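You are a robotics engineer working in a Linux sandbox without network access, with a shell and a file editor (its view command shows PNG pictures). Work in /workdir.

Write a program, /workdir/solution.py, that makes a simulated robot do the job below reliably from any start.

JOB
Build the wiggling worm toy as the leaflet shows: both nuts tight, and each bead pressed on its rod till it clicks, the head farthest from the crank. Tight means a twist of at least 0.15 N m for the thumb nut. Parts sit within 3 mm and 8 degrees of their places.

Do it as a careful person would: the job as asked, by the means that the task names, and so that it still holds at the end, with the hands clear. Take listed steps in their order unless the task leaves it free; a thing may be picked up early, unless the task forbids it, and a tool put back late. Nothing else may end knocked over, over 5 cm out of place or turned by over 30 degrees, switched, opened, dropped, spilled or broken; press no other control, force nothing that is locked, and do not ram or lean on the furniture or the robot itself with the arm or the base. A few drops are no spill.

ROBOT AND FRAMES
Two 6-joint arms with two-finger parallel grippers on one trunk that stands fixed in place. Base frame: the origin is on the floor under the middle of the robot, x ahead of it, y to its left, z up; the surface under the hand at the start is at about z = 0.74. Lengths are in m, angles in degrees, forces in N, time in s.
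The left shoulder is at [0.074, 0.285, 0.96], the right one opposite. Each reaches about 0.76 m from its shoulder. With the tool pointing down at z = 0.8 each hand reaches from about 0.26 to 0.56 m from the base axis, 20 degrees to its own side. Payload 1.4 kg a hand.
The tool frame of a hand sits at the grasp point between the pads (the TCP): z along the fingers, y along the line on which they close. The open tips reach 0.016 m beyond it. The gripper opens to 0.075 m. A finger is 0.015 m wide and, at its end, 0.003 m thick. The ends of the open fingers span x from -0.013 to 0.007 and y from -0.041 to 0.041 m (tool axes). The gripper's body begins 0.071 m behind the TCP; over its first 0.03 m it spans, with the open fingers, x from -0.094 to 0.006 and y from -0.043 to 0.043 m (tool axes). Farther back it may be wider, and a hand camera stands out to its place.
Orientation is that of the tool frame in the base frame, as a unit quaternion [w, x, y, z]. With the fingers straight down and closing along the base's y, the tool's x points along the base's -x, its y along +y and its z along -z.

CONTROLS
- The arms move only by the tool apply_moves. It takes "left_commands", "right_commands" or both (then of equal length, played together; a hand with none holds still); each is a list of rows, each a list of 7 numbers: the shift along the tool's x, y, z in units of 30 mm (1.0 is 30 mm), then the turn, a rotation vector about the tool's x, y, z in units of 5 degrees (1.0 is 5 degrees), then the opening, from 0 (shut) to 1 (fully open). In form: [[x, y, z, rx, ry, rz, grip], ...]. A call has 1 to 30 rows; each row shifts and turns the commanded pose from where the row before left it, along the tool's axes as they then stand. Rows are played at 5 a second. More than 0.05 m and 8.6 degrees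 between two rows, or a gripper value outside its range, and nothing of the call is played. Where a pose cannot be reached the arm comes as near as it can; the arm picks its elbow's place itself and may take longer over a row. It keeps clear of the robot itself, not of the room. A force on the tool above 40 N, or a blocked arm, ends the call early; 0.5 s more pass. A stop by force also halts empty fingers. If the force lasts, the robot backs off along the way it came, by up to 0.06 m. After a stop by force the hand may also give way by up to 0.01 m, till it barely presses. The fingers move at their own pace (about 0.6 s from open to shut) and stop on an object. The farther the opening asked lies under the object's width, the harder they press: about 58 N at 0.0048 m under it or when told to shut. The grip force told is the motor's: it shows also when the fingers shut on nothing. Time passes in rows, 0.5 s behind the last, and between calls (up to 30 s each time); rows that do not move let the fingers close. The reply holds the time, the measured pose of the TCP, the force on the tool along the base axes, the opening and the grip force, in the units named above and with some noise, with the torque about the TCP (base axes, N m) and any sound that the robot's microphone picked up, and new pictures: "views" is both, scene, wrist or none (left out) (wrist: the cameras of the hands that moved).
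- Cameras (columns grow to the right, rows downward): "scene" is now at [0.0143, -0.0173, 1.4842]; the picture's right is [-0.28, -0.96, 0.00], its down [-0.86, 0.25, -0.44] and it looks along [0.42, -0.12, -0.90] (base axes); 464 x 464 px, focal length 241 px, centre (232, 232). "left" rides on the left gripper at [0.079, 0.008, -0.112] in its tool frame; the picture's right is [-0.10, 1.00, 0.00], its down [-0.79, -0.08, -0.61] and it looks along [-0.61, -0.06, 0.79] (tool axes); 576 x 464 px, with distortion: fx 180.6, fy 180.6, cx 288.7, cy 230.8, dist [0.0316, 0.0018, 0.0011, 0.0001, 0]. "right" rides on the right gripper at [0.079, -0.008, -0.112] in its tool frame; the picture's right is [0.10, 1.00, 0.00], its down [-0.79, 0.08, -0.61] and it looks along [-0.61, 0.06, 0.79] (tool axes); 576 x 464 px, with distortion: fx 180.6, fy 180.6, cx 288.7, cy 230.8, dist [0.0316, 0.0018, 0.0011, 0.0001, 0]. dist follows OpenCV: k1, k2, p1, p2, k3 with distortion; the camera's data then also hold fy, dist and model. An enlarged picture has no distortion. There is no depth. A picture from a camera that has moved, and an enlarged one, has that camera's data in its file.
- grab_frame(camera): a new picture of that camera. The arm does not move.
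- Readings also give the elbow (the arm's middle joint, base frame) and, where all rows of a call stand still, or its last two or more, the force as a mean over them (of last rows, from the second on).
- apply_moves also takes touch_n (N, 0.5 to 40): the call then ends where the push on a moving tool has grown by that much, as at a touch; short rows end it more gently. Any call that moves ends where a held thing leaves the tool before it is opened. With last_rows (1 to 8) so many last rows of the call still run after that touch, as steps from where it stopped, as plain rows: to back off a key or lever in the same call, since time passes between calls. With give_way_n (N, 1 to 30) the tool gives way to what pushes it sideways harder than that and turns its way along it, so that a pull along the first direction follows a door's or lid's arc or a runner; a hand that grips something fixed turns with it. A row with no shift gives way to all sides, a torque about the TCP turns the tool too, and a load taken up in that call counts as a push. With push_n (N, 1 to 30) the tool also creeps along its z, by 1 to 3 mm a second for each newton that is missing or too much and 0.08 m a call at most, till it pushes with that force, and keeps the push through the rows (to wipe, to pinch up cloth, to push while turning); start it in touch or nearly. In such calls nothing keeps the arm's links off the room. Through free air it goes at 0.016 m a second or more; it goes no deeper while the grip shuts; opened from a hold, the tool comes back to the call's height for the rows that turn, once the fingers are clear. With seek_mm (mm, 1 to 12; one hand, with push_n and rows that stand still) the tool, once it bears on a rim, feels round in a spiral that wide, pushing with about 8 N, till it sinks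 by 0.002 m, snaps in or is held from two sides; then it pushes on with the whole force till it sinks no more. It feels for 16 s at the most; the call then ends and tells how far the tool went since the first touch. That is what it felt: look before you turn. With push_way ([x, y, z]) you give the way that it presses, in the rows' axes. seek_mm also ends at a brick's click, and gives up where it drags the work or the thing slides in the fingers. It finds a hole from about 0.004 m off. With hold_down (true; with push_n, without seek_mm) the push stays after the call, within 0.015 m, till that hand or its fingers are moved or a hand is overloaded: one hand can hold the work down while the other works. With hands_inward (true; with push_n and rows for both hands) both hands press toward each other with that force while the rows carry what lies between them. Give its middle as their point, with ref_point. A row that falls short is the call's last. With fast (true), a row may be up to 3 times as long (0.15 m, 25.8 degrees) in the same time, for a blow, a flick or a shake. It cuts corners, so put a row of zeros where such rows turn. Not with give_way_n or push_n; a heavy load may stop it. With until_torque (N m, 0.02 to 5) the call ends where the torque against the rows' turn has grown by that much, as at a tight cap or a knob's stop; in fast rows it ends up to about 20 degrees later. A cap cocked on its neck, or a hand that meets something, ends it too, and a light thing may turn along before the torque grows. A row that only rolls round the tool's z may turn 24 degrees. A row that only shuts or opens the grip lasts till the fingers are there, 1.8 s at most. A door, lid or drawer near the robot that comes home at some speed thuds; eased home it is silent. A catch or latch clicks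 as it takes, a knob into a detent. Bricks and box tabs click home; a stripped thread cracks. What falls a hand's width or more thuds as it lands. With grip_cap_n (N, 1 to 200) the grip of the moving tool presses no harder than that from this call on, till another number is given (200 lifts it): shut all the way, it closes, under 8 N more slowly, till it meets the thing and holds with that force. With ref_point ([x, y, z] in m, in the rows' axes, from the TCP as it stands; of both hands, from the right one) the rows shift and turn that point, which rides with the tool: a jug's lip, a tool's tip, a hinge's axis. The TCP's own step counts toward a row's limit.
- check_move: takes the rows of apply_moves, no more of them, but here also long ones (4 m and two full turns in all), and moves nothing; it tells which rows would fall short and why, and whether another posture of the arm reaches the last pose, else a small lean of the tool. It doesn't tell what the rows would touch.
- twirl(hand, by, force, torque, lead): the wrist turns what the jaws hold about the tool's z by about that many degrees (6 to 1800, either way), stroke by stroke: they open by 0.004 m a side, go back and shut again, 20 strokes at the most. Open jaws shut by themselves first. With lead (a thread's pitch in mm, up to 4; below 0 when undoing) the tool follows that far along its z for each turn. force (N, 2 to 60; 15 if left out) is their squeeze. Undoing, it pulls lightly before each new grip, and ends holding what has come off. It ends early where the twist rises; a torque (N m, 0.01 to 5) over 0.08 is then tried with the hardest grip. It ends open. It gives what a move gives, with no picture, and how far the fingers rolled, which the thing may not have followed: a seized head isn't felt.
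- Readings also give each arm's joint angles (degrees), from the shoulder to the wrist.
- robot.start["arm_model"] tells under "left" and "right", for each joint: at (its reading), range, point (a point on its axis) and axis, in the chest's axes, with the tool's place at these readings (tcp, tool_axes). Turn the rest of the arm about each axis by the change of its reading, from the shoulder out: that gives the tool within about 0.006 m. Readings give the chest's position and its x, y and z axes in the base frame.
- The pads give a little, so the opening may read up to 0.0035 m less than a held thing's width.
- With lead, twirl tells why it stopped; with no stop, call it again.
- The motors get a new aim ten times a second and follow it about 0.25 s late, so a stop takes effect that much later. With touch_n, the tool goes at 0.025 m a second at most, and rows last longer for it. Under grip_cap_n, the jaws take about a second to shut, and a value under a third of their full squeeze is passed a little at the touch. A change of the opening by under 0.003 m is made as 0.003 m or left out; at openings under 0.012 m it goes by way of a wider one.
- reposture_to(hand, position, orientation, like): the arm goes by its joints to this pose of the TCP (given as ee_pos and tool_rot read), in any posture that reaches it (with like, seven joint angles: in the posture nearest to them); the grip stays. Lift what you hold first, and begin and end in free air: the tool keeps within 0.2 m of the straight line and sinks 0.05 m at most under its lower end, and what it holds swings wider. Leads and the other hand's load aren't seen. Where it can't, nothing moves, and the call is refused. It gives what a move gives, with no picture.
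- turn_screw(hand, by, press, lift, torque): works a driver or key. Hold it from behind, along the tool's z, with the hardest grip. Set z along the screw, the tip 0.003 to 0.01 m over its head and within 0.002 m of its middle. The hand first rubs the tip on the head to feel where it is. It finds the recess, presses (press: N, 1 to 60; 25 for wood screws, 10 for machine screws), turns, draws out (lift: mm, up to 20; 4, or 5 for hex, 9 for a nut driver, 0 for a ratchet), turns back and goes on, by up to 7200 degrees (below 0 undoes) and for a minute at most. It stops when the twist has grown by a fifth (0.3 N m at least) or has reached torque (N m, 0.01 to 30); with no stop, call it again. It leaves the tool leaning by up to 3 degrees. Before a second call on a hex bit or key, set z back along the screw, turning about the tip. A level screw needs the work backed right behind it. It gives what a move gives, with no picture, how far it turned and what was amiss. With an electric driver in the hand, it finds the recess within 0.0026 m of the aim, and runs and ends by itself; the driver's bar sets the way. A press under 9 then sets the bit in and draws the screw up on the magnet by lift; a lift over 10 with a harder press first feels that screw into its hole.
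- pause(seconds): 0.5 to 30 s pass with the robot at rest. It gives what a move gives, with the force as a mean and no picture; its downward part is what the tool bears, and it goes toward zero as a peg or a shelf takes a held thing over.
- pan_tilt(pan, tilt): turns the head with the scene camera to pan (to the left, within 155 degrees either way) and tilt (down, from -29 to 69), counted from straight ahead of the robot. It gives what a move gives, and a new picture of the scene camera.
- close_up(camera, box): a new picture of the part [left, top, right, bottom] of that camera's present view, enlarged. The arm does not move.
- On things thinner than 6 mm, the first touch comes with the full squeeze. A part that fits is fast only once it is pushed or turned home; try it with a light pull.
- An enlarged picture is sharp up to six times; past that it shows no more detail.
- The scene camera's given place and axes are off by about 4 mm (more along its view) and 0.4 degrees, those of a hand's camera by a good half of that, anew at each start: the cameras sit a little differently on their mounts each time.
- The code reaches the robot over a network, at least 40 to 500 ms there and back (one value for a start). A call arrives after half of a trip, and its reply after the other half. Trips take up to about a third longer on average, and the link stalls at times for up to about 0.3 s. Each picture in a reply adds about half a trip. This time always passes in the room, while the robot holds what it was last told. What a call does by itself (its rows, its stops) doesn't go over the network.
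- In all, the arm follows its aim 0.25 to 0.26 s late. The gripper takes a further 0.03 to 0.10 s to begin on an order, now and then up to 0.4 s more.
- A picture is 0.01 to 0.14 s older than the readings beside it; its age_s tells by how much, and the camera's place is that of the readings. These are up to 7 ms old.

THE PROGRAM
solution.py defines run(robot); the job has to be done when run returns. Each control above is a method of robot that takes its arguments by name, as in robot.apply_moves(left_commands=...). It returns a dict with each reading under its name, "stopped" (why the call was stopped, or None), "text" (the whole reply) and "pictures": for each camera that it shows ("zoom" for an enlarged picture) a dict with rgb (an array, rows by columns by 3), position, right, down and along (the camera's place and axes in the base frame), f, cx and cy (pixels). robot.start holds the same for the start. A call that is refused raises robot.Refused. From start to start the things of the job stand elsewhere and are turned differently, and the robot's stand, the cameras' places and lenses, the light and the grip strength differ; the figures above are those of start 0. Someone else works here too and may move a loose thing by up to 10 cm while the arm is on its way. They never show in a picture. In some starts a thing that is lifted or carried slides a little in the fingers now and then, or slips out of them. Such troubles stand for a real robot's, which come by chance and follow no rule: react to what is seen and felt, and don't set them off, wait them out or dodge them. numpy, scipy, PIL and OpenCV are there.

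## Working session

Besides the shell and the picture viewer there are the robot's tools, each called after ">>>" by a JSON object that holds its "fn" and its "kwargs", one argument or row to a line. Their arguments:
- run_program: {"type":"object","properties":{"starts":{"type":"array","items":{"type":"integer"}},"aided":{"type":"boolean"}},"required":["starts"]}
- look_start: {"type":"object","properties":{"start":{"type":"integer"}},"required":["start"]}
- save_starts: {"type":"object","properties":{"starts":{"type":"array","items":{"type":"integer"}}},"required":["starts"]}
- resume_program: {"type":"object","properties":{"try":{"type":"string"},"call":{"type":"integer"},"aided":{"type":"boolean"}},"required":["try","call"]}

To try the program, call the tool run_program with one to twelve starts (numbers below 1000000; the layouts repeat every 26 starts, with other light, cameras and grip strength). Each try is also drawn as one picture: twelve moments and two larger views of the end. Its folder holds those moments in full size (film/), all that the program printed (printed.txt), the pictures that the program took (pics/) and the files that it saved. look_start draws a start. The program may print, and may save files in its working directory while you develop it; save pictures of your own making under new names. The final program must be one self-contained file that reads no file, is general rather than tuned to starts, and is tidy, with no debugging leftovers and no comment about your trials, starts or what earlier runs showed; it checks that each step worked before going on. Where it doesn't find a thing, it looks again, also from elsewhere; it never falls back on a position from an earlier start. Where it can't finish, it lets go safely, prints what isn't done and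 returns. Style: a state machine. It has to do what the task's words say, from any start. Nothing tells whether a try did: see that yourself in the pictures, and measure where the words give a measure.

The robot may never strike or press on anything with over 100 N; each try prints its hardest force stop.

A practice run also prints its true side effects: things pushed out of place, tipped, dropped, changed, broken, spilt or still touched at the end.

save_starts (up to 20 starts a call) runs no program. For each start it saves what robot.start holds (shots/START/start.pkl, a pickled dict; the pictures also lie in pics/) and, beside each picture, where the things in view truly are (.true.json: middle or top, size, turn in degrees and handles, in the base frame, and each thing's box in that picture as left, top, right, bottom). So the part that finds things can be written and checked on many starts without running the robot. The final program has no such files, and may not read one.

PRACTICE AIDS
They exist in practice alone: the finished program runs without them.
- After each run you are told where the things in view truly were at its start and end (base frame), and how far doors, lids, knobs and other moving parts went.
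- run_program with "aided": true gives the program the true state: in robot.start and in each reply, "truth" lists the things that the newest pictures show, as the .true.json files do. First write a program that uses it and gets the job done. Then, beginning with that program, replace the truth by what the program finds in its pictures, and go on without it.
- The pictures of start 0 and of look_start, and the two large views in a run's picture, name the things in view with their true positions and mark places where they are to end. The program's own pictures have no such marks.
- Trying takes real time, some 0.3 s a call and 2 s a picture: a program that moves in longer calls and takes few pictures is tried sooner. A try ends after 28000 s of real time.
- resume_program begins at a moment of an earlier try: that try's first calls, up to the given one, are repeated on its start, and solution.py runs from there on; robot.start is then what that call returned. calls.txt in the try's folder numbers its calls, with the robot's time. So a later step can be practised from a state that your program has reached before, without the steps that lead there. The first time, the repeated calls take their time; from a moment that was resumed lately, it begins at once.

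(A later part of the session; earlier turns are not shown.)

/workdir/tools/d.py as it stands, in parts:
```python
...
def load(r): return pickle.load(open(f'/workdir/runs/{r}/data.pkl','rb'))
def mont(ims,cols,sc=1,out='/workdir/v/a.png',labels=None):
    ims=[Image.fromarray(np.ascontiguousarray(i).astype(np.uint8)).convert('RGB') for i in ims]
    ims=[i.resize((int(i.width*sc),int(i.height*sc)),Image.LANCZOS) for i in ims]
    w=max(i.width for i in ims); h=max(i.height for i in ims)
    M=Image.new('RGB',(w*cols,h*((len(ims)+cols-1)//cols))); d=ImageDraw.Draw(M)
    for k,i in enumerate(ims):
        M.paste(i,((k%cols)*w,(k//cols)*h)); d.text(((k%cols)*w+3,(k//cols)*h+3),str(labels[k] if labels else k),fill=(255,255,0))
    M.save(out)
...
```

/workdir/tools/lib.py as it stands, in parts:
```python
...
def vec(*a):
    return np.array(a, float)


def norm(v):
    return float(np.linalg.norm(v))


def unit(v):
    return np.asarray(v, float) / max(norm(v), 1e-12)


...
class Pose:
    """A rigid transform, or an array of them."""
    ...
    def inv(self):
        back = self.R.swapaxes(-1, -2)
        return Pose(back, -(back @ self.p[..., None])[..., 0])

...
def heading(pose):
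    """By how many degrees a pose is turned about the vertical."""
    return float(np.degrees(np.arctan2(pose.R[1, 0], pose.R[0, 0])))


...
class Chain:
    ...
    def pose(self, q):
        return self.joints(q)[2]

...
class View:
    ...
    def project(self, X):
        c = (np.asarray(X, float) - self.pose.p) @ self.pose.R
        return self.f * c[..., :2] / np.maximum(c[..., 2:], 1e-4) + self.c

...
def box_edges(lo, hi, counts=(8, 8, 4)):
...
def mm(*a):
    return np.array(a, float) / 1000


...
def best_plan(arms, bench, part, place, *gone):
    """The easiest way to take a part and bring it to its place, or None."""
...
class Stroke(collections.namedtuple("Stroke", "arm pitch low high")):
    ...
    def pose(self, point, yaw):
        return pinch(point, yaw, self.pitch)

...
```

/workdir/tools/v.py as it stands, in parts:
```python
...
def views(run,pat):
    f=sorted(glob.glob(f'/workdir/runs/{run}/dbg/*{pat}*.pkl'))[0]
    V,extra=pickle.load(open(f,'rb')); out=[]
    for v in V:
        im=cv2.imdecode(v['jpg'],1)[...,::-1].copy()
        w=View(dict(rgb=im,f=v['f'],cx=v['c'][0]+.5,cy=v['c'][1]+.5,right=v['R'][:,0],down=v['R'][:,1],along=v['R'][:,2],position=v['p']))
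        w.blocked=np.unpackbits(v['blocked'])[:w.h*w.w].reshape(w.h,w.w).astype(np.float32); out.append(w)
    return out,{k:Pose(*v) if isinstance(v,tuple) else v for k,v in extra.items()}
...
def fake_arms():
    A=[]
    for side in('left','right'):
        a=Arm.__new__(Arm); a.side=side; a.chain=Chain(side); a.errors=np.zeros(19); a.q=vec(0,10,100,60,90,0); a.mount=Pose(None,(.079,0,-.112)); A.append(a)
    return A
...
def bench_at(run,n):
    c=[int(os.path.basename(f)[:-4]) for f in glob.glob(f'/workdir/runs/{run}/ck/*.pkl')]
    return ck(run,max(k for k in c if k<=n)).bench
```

```bash
cd /workdir/tools; ls ../runs/029_start11/dbg | tr '\n' ' ' | cut -c1-900; cat > t.py <<'E'
from v import *
for n in (45,400):
    b=bench_at('029_start11',n)
    print(b.site.inv()@b.toy.p*1e3, heading(b.toy),[(p.kind,(b.site.inv()@p.pose.p*1e3).round(),(b.toy.inv()@p.pose.p*1e3).round()) for p in b.parts if p.kind=='nut'])
E
python3 t.py; cat show.py | head -40; cd ..; cat src/find.py
```

```text
0010_survey.pkl 0033_toy.pkl 0041_search.pkl 0044_sweep.pkl 0046_sweep.pkl 0048_sweep.pkl 0050_sweep.pkl 0054_sweep.pkl 0056_sweep.pkl 0058_sweep.pkl 0061_sweep.pkl 0063_sweep.pkl 0065_sweep.pkl 0067_sweep.pkl 0069_sweep.pkl 0073_loose_card.pkl 0076_loose_card.pkl 0082_hand_card.pkl 0085_toy.pkl 0086_hand_card.pkl 0100_toy.pkl 0101_hand_card.pkl 0105_fitted_card.pkl 0105_toy.pkl 0110_loose_bar.pkl 0114_loose_bar.pkl 0119_hand_bar.pkl 0122_toy.pkl 0123_hand_bar.pkl 0132_toy.pkl 0133_hand_bar.pkl 0137_fitted_bar.pkl 0137_toy.pkl 0142_loose_nut.pkl 0150_hand_nut.pkl 0153_toy.pkl 0154_hand_nut.pkl 0167_toy.pkl 0168_hand_nut.pkl 0172_toy.pkl 0173_fitted_nut.pkl 0178_toy.pkl 0179_fitted_nut.pkl 0185_toy.pkl 0186_fitted_nut.pkl 0200_toy.pkl 0201_fitted_nut.pkl 0215_toy.pkl 0216_fitted_nut.pkl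 0230_toy.pkl 0231_fitted_nut.pkl 0245_toy.pkl 0246_fitted_nut.pkl 0260_toy.pkl 0261_fitted_nut.pkl 0267
"""show.py run pattern... : montage of dbg views with fit marks"""
import sys,glob,pickle,cv2,numpy as np
sys.path.insert(0,'/workdir/tools')
from d import mont
args=sys.argv[1:]; opt={a.split('=')[0]:float(a.split('=')[1]) for a in args if '=' in a}; args=[a for a in args if '=' not in a]
ims=[];labels=[]
for pat in args[1:]:
    for f in sorted(glob.glob(f'/workdir/runs/{args[0]}/dbg/*{pat}*.pkl')):
        V,extra=pickle.load(open(f,'rb'))
        if 'v' in opt: V=[V[int(opt['v'])]]
        for v in V:
            im=cv2.imdecode(v['jpg'],1)[...,::-1].copy()
            if v['marks'] is not None and opt.get('m',1):
                for p,g in zip(*v['marks']): cv2.circle(im,(int(p[0]*8),int(p[1]*8)),9,(0,255,255) if g else (255,0,255),-1,cv2.LINE_AA,3)
            if v['pts'] is not None and opt.get('m',1):
                c=(np.array(v['pts'])-v['p'])@v['R']; uv=v['f']*c[:,:2]/np.maximum(c[:,2:],1e-3)+v['c']
                for p in np.clip(uv,-1e4,1e4): cv2.circle(im,(int(p[0]*8),int(p[1]*8)),9,(255,255,255),-1,cv2.LINE_AA,3)
            ims.append(im[::-1,::-1] if im.shape[1]>500 else im); labels.append(f.split('/')[-3][-7:]+' '+f.split('/')[-1][:-4])
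n=int(opt.get('n',12)); k=int(opt.get('k',0))
print(len(ims)); mont(ims[k:k+n],int(opt.get('c',3)),opt.get('s',.85),labels=labels[k:k+n])


# ---------------------------------------------------------------- finding things
ROUGH = mm(6, 4, 3, 2, 1.2, 0.7, 0.5)
FINE = mm(2.5, 1.5, 0.8, 0.4)
WIDE = np.r_[ROUGH[:3], FINE]


def blobs(mask, least):
    """Middles (pixels) of a mask's patches of at least so many pixels."""
    _, _, stats, middles = cv2.connectedComponentsWithStats(mask.astype(np.uint8))
    return middles[1:][stats[1:, cv2.CC_STAT_AREA] >= least]


def mat_region(view):
    """Mask of all that lies within the mat's outline."""
    mask = grow(shrink(view.mat_mask(), 1), 5).astype(np.uint8)
    contours = cv2.findContours(mask, cv2.RETR_EXTERNAL, cv2.CHAIN_APPROX_SIMPLE)[0]
    region = np.zeros_like(mask)
    if contours:
        cv2.fillConvexPoly(region, cv2.convexHull(max(contours, key=cv2.contourArea)), 1)
    return region > 0


def rough_toy(view):
    """The toy's pose from its row of orange cams and its red crank, or None."""
    region = mat_region(view)
    cams = view.on_level(blobs(shrink(COLOURS["cam"](view) & (view.val > 0.35) & region, 1), 20), MAT_Z + 0.046)
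    if len(cams) < 8:
        return None
    near = [np.sort(np.linalg.norm(cams - c, axis=1))[1] < 0.04 for c in cams]
    cams = cams[near, :2]
    if len(cams) < 7:
        return None
    middle = vec(*cams.mean(0), MAT_Z)
    along = np.r_[np.linalg.svd(cams - cams.mean(0))[2][0], 0]
    red = view.on_level(blobs(COLOURS["nut"](view) & region, 15), MAT_Z + 0.062)
    if not len(red):
        return None
    along *= min((1, -1), key=lambda s: np.linalg.norm((red - middle + 0.18 * s * along)[:, :2], axis=1).min())
    return Pose(np.c_[np.cross(along, EZ), along, EZ], middle)


def find_mat(views, near):
    """A crossing of the mat's grid close to a point, with the grid's direction."""
    points, ways = [], []
    for view in views:
        uv, n, _ = grid_points(view)
        points.append(view.on_level(uv, MAT_Z))
        ways.append(view.on_level(uv + n[:, ::-1] * (1, -1), MAT_Z) - points[-1])
    points, ways = np.vstack(points) - near, np.vstack(ways)
    yaw = np.degrees(np.angle(np.exp(4j * np.arctan2(ways[:, 1], ways[:, 0])).sum())) / 4

    def waves(a):
        return np.exp(2j * np.pi * (points @ turn(EZ, a))[:, :2] / GRID).sum(0)

    yaw = max(yaw + np.arange(-3, 3, 0.05), key=lambda a: np.abs(waves(a)).sum())
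    return Pose(turn(EZ, yaw), near) @ Pose(None, np.r_[np.angle(waves(yaw)) * GRID / (2 * np.pi), 0])


class Bench:
    """What is known of the work: the toy, the site where it first stood on the mat, and the parts."""

    def __init__(self, site):
        self.site, self.toy, self.phase, self.parts = site, site, 0.0, []
        self.empty_spots = []  # where a part seemed to be, but a close look showed none

    def room(self, *without, margin=0.0):
        boxes = [(self.toy, *box) for box in TOY_BOXES + STUDS]
        boxes += [(self.site, *box) for box in (RACK, HOLDER, MAT, TABLE)] + [(self.site @ LEAFLET[0], *LEAFLET[1:])]
        return Room(boxes, [part for part in self.parts if part not in without], margin)

    def fitted(self, kind, place):
        return next((part for part in self.parts if (part.kind, part.place) == (kind, place)), None)

    def loose(self, kind):
        return [part for part in self.parts if part.kind == kind and part.place is None]

    def missing(self):
        """The kinds of which fewer parts are known than the toy needs."""
        return list(collections.Counter(kind for kind, _ in STEPS) - collections.Counter(part.kind for part in self.parts))

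    def is_ready(self, part):
        """Whether a loose part can go straight to its place. A bead has to stand on its flat, on level ground."""
        level = self.floor_under(part.pose.p, 0.003) == self.floor_under(part.pose.p, -0.008)
        return part.kind not in BEADS or (level and part.pose.R[2, 2] > 0.99 and not part.maybe_tipped)

    def home(self, kind, place):
        """Where a part belongs, and how far above that it first meets what takes it."""
        if kind in BEADS:
            top = self.fitted("rod", place).pose @ (ROD_HALF * EZ)
            return Pose(self.toy.R, top - BEAD_SEAT * EZ), BEAD_FLAT + BEAD_SEAT
        if kind == "rod":
            x, y, z = cam_middles(self.phase)[place]
            z += np.sqrt(CAM_R ** 2 - max(abs(x) - 0.003, 0) ** 2)
            point, entry = vec(0, y, z + ROD_HALF), BAR_TOP - z
        elif kind == "nut":
            point, entry = vec(0, STUD_Y[place], BAR_TOP + NUT_HALF), STUD_TOP - BAR_TOP
        elif kind == "bar":
            point, entry = (BAR_TOP - BAR_HALF[2]) * EZ, STUD_TOP - POSTS[0][1][2]
        else:
            point, entry = CARD_HOME, SLOTS[0][1][2] - CARD_HOME[2]
        return self.toy @ Pose(None, point), entry

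    def is_home(self, part, proud=0.0):
        """Whether a fitted part is at its place, or stands at most so far proud of it. A bead sways with its rod."""
        off = self.home(part.kind, part.place)[0].inv() @ part.pose
        log("   placed", part.kind, part.place, off.p * 1e3, angle(off.R[:, 2], EZ))  # DEV
        aside = 0.008 if part.kind in BEADS else 0.0035
        return norm(off.p[:2]) < aside and -0.0035 < off.p[2] < proud + 0.0035 and angle(off.R[:, 2], EZ) < 8

    def floor_under(self, point, inset=0.0):
        """Height of the mat or the table under a point."""
        p = (self.site.inv() @ point)[..., :2]
        return np.where(np.all((p > MAT[0][:2] + inset) & (p < MAT[1][:2] - inset), -1), MAT_Z, TABLE_Z)

    def screens(self, parts, toy=None, boxes=TOY_BOXES):
        """The large things that can hide something: pairs of a pose and boxes."""
        return ([(toy or self.toy, boxes), (self.site, [RACK, HOLDER, MAT]), (self.site @ LEAFLET[0], [LEAFLET[1:]]),
                 (Pose(), TRUNK[:1])] + [(part.pose, [SCREENS[part.kind]]) for part in parts if part.kind in SCREENS])

    def hidden_share(self, point, eyes, own=None):
        """What share of a small patch round a point is hidden from each of many eyes."""
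        screens = [(pose.inv(), pose.inv() @ eyes, boxes) for pose, boxes in self.screens(set(self.parts) - {own})]
        return np.mean([np.any([behind(places, back @ corner, boxes) for back, places, boxes in screens], 0)
                        for corner in ring(point + 0.004 * EZ, EZ, 0.013, 4)[:, :3]], 0)

    def in_sight(self, view, points, own=None, boxes=TOY_BOXES):
        """Which points neither the kit nor the robot hide in a view. They may belong to a part of their own."""
        others = [part for part in self.parts
                  if not (own and part.kind == own.kind and (part.kind in SCREENS or part.pose.gap(own.pose)[0] < 0.02))]
        screens = self.screens(others, own.pose if own and own.kind == "frame" else None, boxes)
        seen = view.sample(view.project(points), view.blocked) < 0.5
        for pose, solids in screens:
            back = pose.inv()
            seen &= ~behind(back @ points, back @ view.pose.p, solids)
        for part in others:
            if part.kind in BEADS and (own or part.place is not None):
                seen &= ~behind_ball(points, view.pose.p, part.pose.p, BEAD_R)
        return seen

    def fit(self, views, kind, pose, reaches, shift=0.004, tilt=4.0, axes=np.eye(3), pivot=None):
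        """Pose of a part near a guess, which is good to shift (m) and tilt (degrees) along each of the axes."""
        sigma = np.r_[np.broadcast_to(shift, 3), np.radians(np.broadcast_to(tilt, 3)) * (kind not in BEADS), kind in SWELL]
        free = np.eye(7)[:, sigma > 0]

        def at(x):
            return pose.turned(rot(axes @ free[3:6] @ x), pivot).shifted(axes @ free[:3] @ x)

        def shape(x, view):
            now = at(x)
            rows, seen = OUTLINES[kind](now.inv() @ view.pose.p)
            return placed(now, rows * np.r_[1 + SWELL.get(kind, 0 * EZ) * (free[6] @ x), 1, 1, 1]), seen

        def sight(x, view, points):
            return self.in_sight(view, points, Part(kind, at(x)))

        def colour(view):
            return COLOURS[kind](view) | (kind in BEADS and COLOURS["grey"](view) | (view.val < 0.14))

        fit = Fit(views, shape, np.zeros(free.shape[1]), sigma @ free, reaches, colour if kind in COLOURS else None, sight)
        fit.pose = at(fit.x)
        return fit

    def shows(self, view, part):
        """Whether a view would show most of a part."""
        points = part.pose @ part.balls()[:, :3] + 0.004 * EZ
        return np.mean(self.in_sight(view, points, part) & view.inside(view.project(points), 10)) > 0.5

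    def seek(self, views, kind, pose, shift, tilt, axes=np.eye(3), pivot=None):
        """Likely poses of a part that may be off a guess by as much as shift (m) and tilt (degrees)."""
        def at(x):
            return pose.turned(rot(x[:, 3:] @ axes.T), pivot).shifted(x[:, :3] @ axes.T)

        outlines, masks = [], [COLOURS.get(kind, COLOURS["bar"])(view) for view in views]
        for view in views:
            rows, seen = OUTLINES[kind](pose.inv() @ view.pose.p)
            rows = rows[seen & self.in_sight(view, pose @ rows[:, :3], Part(kind, pose))]
            outlines.append(rows[::1 + len(rows) // 200])
        return at(likeliest(views, outlines, masks, at, np.r_[shift, np.radians(tilt)], max(shift) / 12))

    def move_toy(self, pose):
        shift, self.toy = pose @ self.toy.inv(), pose
        for part in self.parts:
            if part.place is not None:
                part.pose = shift @ part.pose

    def track_toy(self, views):
        """Follows the toy, which is light and slides: by its bar once that is on, else by its frame.
        Tells whether the views show it."""
        bar = self.fitted("bar", 0)
        kind, on_toy = ("bar", self.toy.inv() @ bar.pose) if bar else ("frame", Pose())
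        pose = self.toy @ on_toy  # DEV

        def fit_from(toy, reaches):
            return self.fit(views, kind, toy @ on_toy, reaches, mm(4, 4, 0), (0, 0, 1.5))

        fit = fit_from(self.toy, FINE)
        for span in (15, 40, 100):
            if fit.share < (0.56 if span == 15 else 0.45):
                guesses = [self.toy, *self.seek(views, "frame", self.toy, mm(span, span, 0), (0, 0, min(0.4 * span, 30)))]
                other = max((fit_from(guess, WIDE) for guess in guesses), key=lambda f: f.share)
                fit = other if other.share > fit.share + 0.05 else fit
        log("   toy", kind, (pose.inv() @ fit.pose).p[:2] * 1e3, np.degrees(rotvec(pose.R.T @ fit.pose.R)[2]), fit.share, fit.count)  # DEV
        dbg("toy", views, fit, toy=self.toy, pose=fit.pose)  # DEV
        if fit.share > 0.4 and fit.count > 40:
            self.move_toy(fit.pose @ on_toy.inv())
            return True
        return False

    def track_cams(self, views):
        """Follows the camshaft, which turns under a hard push on a rod, and what rides on it."""
        def shape(x, view):
            eye = self.toy.inv() @ view.pose.p
            rows = np.vstack([flanks(c - CAM_HALF * EY, c + CAM_HALF * EY, CAM_R, eye, 6) for c in cam_middles(x[0])])
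            return placed(self.toy, rows), np.ones(len(rows), bool)

        def sight(_, view, points):
            return self.in_sight(view, points, boxes=FRAME_BOXES)

        fit = max((Fit(views, shape, [self.phase + d], [20], FINE, COLOURS["cam"], sight) for d in range(0, 360, 40)),
                  key=lambda f: f.count * f.share)
        log("   cams", wrap(fit.x[0]), fit.share, fit.count, fit.error)  # DEV
        if fit.share > 0.55 and fit.count > 15:
            before = [self.home("rod", i)[0].p for i in range(8)]
            self.phase = wrap(fit.x[0])
            for part in self.parts:
                if part.place is not None and part.kind in BEADS + ("rod",):
                    part.pose = part.pose.shifted(self.home("rod", part.place)[0].p - before[part.place])
        return fit  # DEV

    def round_spots(self, view, kind, near=None, radius=0.0):
        """Places where something round of the kind's size and colour seems to lie, best first."""
        size, height = (NUT_R, NUT_HALF) if kind == "nut" else (BEAD_R, BEAD_FLAT)
        x, y = np.meshgrid(np.arange(-0.23, 0.32, 0.003), np.arange(-0.56, 0.45, 0.003))
        X = self.site @ np.c_[x.ravel(), y.ravel(), np.zeros(x.size)]
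        if near is not None:
            X = X[np.linalg.norm((X - near)[:, :2], axis=1) < radius]
        X[:, 2] = self.floor_under(X, -0.006) + height
        mask = COLOURS[kind](view).astype(np.float32)
        X = X[view.inside(view.project(X), 5) & (view.scale(X) * size > 7)]
        X = X[view.sample(view.project(X), cv2.blur(mask, (15, 15))) > 0.4]
        X = X[self.in_sight(view, X + 0.004 * EZ)]
        X = X[self.room(*self.parts).clearance(np.c_[X + 0.009 * EZ, np.full(len(X), 0.009)][:, None]) > 0]
        u = np.cross(X - view.pose.p, view.pose.R[:, 1])
        v = np.cross(X - view.pose.p, u)
        u, v = (size * a / np.linalg.norm(a, axis=1, keepdims=True) for a in (u, v))
        a = np.arange(16)[:, None] * np.pi / 8
        uv = view.project(X)
        spokes = (view.project(X + u) - uv)[:, None] * np.cos(a) + (view.project(X + v) - uv)[:, None] * np.sin(a)
        core, inner, outer = (uv[:, None] + k * spokes for k in (0.45, 0.78, 1.22))
        fill = (view.sample(core, mask).mean(1) + view.sample(inner, mask).mean(1)) / 2
        step = np.linalg.norm(np.sqrt(view.sample(inner) + 4) - np.sqrt(view.sample(outer) + 4), axis=2)
        rim = np.minimum(step / 1.6, 1).mean(1)
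        spots = []
        for i in np.argsort(-(fill + rim - 0.5 * view.sample(outer, mask).mean(1))):
            if fill[i] > 0.68 and rim[i] > 0.7 and all(norm(X[i] - s) > 0.007 for s in spots):
                spots.append(X[i])
        return spots[:60]

    def resting_tilts(self, point, reach, tilt):
        """Ways for a flat part to lie at a point: level, or leaning over an edge of the mat."""
        p = self.site.inv() @ point
        ways = [np.eye(3)]
        for out, gap in ((-EX, p[0] - MAT[0][0]), (-EY, p[1] - MAT[0][1]), (EY, MAT[1][1] - p[1])):
            if abs(gap) < reach:
                ways.append(turn(np.cross(EZ, self.site.R @ out), tilt))
        return ways

    def find_round(self, views, kind, near=None, radius=0.0):
        """Fits of the loose nuts, or beads of a kind, that the views show."""
        found, (share, count) = [], (0.66, 35) if kind == "grey" else (0.58, 25)
        for view in views:
            for spot in self.round_spots(view, kind, near, radius):
                if any(norm(spot - f.pose.p) < 0.02 for f in found):
                    continue
                guesses = [Pose(None, spot)]
                if kind == "nut":
                    edgewise = view.on_level(view.project(spot), MAT_Z + 0.0035)
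                    guesses += [Pose(R, edgewise) for R in self.resting_tilts(spot, 0.02, 32)[1:]]
                shift = mm(5, 5, 2 if kind == "nut" else 0)
                fit = max((self.fit(views, kind, g, ROUGH[1:], shift, (5, 5, 15)) for g in guesses), key=lambda f: f.share)
                if fit.share > share and fit.count > count and all(norm(fit.pose.p - f.pose.p) > 0.02 for f in found):
                    found.append(fit)
        return found

    def find_bar(self, views):
        """Fits of the loose guide bar, found by its row of holes."""
        holes = []
        for view in views:
            size = 2 * int(0.008 * view.scale(self.site.p)) + 1
            around = cv2.morphologyEx(view.val, cv2.MORPH_CLOSE, np.ones((size, size), np.uint8))
            brown = (COLOURS["bar"](view) & (view.val > 0.6 * around)).astype(np.float32)
            for X in view.on_level(blobs(view.val < 0.55 * around, size ** 2 / 14), MAT_Z + 2 * BAR_HALF[2]):
                rim = view.project(ring(X, EZ, 0.009, 16)[:, :3])
                if view.inside(rim).all() and view.sample(rim, brown).mean() > 0.9:
                    if all(norm(X - h) > 0.008 for h in holes):
                        holes.append(X)
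        pattern, best = np.array(ROD_Y + list(STUD_Y)), (6.5, None)
        for a, b in itertools.combinations(holes, 2):
            for y in pattern if norm(b - a) > 0.11 else ():
                gaps = np.linalg.norm((a + np.outer(pattern - y, unit(b - a)))[:, None] - np.array(holes), axis=2)
                score = tukey(gaps.min(1), 0.008).sum()
                best = max(best, (score, (a - y * unit(b - a), unit(b - a))), key=lambda c: c[0])
        if best[1] is None:
            return []
        top, along = best[1]
        along *= np.sign(along @ self.site.R[:, 1])
        level = np.c_[np.cross(along, EZ), along, EZ]
        guesses = []
        for R in self.resting_tilts(top, 0.025, 22):
            for drop in (0, 0.004, 0.009):
                p = views[0].on_level(views[0].project(top), top[2] - drop)
                guesses.append(Pose(R @ level, p - BAR_HALF[2] * R[:, 2]))
        fit = max((self.fit(views, "bar", g, ROUGH[2:]) for g in guesses), key=lambda f: f.share)
        return [fit] if fit.share > 0.5 else []

    def find(self, views, kind, near, radius):
        """Fits of the loose parts of a kind that the views show."""
        if kind == "bar":
            return self.find_bar(views)
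        if kind == "card":
            start = self.site @ Pose(None, CARD_START)
            guesses = [start, *self.seek(views, kind, start, mm(1, 60, 0), (0, CARD_PLAY, 0))]
            fits = [max((self.fit(views, kind, guess, ROUGH[2:], mm(1, 4, 0.3), (0, 4, 0.5)) for guess in guesses),
                        key=lambda f: f.share)]
        elif kind == "rod":
            fits = [self.fit(views, kind, self.site @ Pose(None, hole + ROD_HALF * EZ), FINE, mm(1, 1, 0), (0.3, 0.3, 0))
                    for hole in RACK_HOLES]
        else:
            return self.find_round(views, kind, near, radius)
        log("   find", kind, vec(*(f.share for f in fits)))  # DEV
        return [fit for fit in fits if fit.share > 0.35]

    def update(self, views, kinds, near=None, radius=0.0):
        """Adds the loose parts that the views show and that aren't known yet."""
        for kind in kinds:
            for fit in self.find(views, kind, near, radius):
                if all(norm(p - fit.pose.p) > 0.015 for p in [part.pose.p for part in self.parts] + self.empty_spots):
                    self.parts.append(Part(kind, fit.pose))

    def confirm(self, views, part):
        """Corrects a part's pose by the views. Tells whether they show it where it was thought to be."""
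        loose, pivot, guesses = part.place is None, None, [part.pose]
        shift, tilt = mm(4, 4, 1) if loose else mm(2, 2, 2), (3, 3, 2)
        if part.kind == "nut":
            tilt = (3, 3, 15) if loose else (0, 0, 10)
        elif part.kind in BEADS and loose:
            shift = mm(4, 4, 0)
        elif part.kind == "rod" and part.pose.R[2, 2] > 0.9:
            shift, tilt, pivot = mm(1, 1, 0.3), (0.3, 0.3, 0), part.pose @ mm(0, 0, -30)
            if not loose:
                shift, tilt, pivot = mm(0.4, 0.4, 0.3), (3, 3, 0), self.toy @ vec(0, ROD_Y[part.place], BAR_TOP - BAR_HALF[2])
                guesses = [self.home("rod", part.place)[0].turned(turn(axis, 2), pivot) for axis in (EX, EY, -EX, -EY)]
        fit = max((self.fit(views, part.kind, guess, reaches, shift, tilt, pivot=pivot)
                   for guess in guesses for reaches in (FINE, WIDE)), key=lambda f: f.share)
        log("   seen", part.kind, (fit.pose.p - part.pose.p) * 1e3, np.degrees(rotvec(fit.pose.R @ part.pose.R.T)), fit.share, fit.count, "sw", fit.x[-1])  # DEV
        dbg(("loose_" if loose else "fitted_") + part.kind, views, fit, pose=fit.pose, toy=self.toy)  # DEV
        if fit.share < 0.42:
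            return False
        part.pose = fit.pose
        return TrueTraceback (most recent call last):
  File "/workdir/tools/t.py", line 3, in <module>
    b=bench_at('029_start11',n)
  File "/workdir/tools/v.py", line 51, in bench_at
    return ck(run,max(k for k in c if k<=n)).bench
                  ~~~^^^^^^^^^^^^^^^^^^^^^^
ValueError: max() iterable argument is empty
```

```bash
cd /workdir/tools; cat > t.py <<'E'
from v import *
lib.log=lambda *a:0
A=fake_arms()
for n in (70,140,400,470):
    b=bench_at('029_start11',n)
    print(b.site.inv()@b.toy.p*1e3, heading(b.toy),[(p.kind,(b.site.inv()@p.pose.p*1e3).round(),(b.toy.inv()@p.pose.p*1e3).round(), [(lambda q:q and round(q.cost,1))(best_plan(A,b,p,k)) for k in (0,1)]) for p in b.parts if p.kind=='nut'])
E
python3 t.py; cd ..; tools/l1 029_start11 31 72 "look|toy" 900; python3 tools/show.py 029_start11 004?_sweep 005?_sweep 0409_sweep 0407_sweep c=4 s=.6 n=12
```

```text
[-0.09 -0.06  0.  ] -0.03647603008626883 [('nut', array([-202., -156.,    4.]), array([-202., -156.,    4.]), [2.9, 2.5])]
[0.1  0.13 0.  ] -0.02545873061865821 [('nut', array([-202., -156.,    4.]), array([-202., -156.,    4.]), [3.3, 2.9])]
[-14.35   5.65   0.  ] -3.101841241574077 [('nut', array([ -7., 152.,  99.]), array([ -1., 147.,  99.]), [2.7, 4.4])]
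[-14.36   5.65   0.  ] -3.1295413065810664 [('nut', array([ -7., 152.,  99.]), array([ -1., 147.,  99.]), [2.7, 4.4]), ('nut', array([ -23., -189.,    7.]), array([   2., -195.,    7.]), [None, None])]
31 SEARCH ; 69 missing ['nut']; 69 CHOOSE [('card', 0)]; 69 APPROACH ; 69 plan right 1.839 at [99.79 -0.15 2.96] [28. 57. 63. 50. 78. -61.] pitch [16. -0.] ; 
8
```

View /workdir/v/a.png

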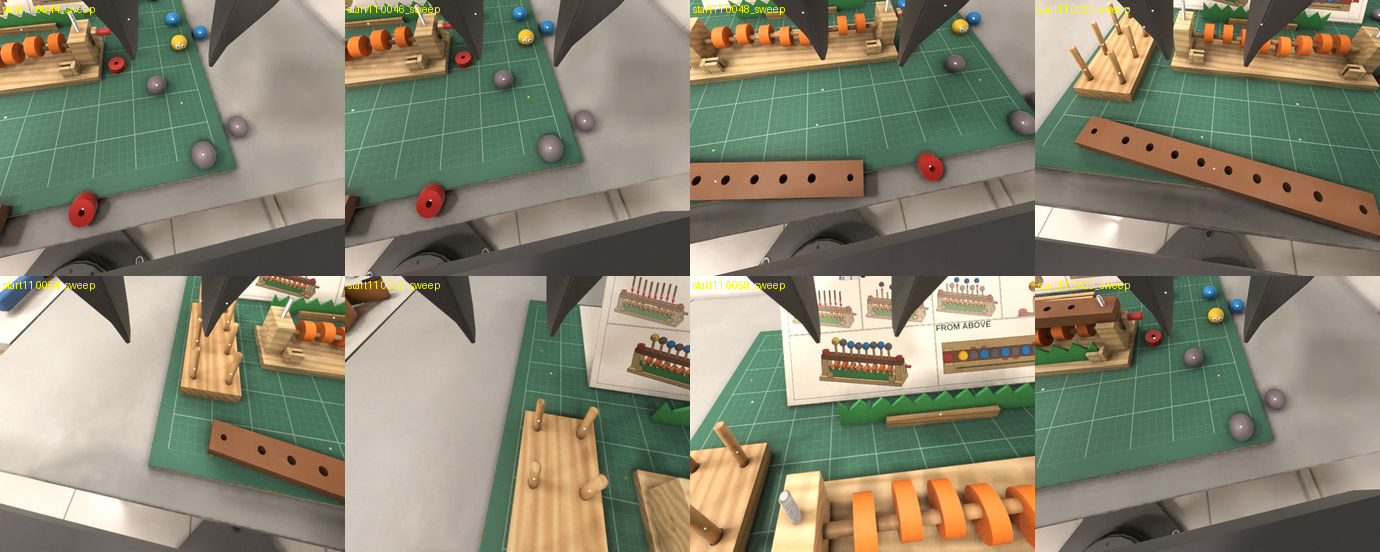

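```bash
cd /workdir/tools; cat > t.py <<'E'
from v import *
from d import mont
lib.log=lambda *a:0
cands=[]
for f in sorted(glob.glob('/workdir/runs/029_start*/dbg/*_sweep.pkl')+glob.glob('/workdir/runs/028_start*/dbg/0[0-7]*_sweep.pkl')+glob.glob('/workdir/runs/029_start[37]/dbg/0[3-6]*_toy.pkl')):
    V,e=pickle.load(open(f,'rb')); toy=Pose(*e['toy']); v=V[0]
    eye=toy.inv()@v['p']-mm(0,-175,50); c=(toy@mm(0,-175,50)-v['p'])@v['R']; uv=v['f']*c[:2]/c[2]+v['c']
    if c[2]>0 and 50<uv[0]<520 and 50<uv[1]<410 and norm(eye)<.25: cands.append((f,eye))
pick=[]
for want in (vec(-1,-.2,.6),vec(0,-1,.6),vec(0,-.1,1),vec(1,-.5,.8)):
    pick.append(max(cands,key=lambda c:unit(c[1])@unit(want)-norm(c[1])))
B=[(mm(-8,-168,36),mm(8,-160,72)),(mm(-6,-192,58),mm(6,-168,70))]
ims=[]
for f,eye in pick:
    run=f.split('/')[3]; V,e=views(run,os.path.basename(f)[:-4]); v=V[0]; toy=e['toy']; print(run,f[-14:],eye*1e3)
    c=v.project(toy@mm(0,-175,50)); S=4; M=np.array([[S,0,200-S*c[0]],[0,S,200-S*c[1]]])
    im=cv2.warpAffine(np.ascontiguousarray(v.rgb),M,(400,400),flags=cv2.INTER_CUBIC)
    for b in B:
        for p in v.project(toy@box_edges(*b,(6,6,8))[:,:3]): cv2.circle(im,tuple(int(x) for x in M@np.r_[p,1]),1,(0,255,255),-1)
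    ims.append(im)
mont(ims,4,.9)
E
python3 t.py
```

```text
029_start7 g/0590_toy.pkl [-105.61    3.91  147.49]
029_start7 g/0598_toy.pkl [ -3.24 -80.99 147.45]
029_start7 g/0598_toy.pkl [ -3.24 -80.99 147.45]
029_start7 g/0598_toy.pkl [ -3.24 -80.99 147.45]
```

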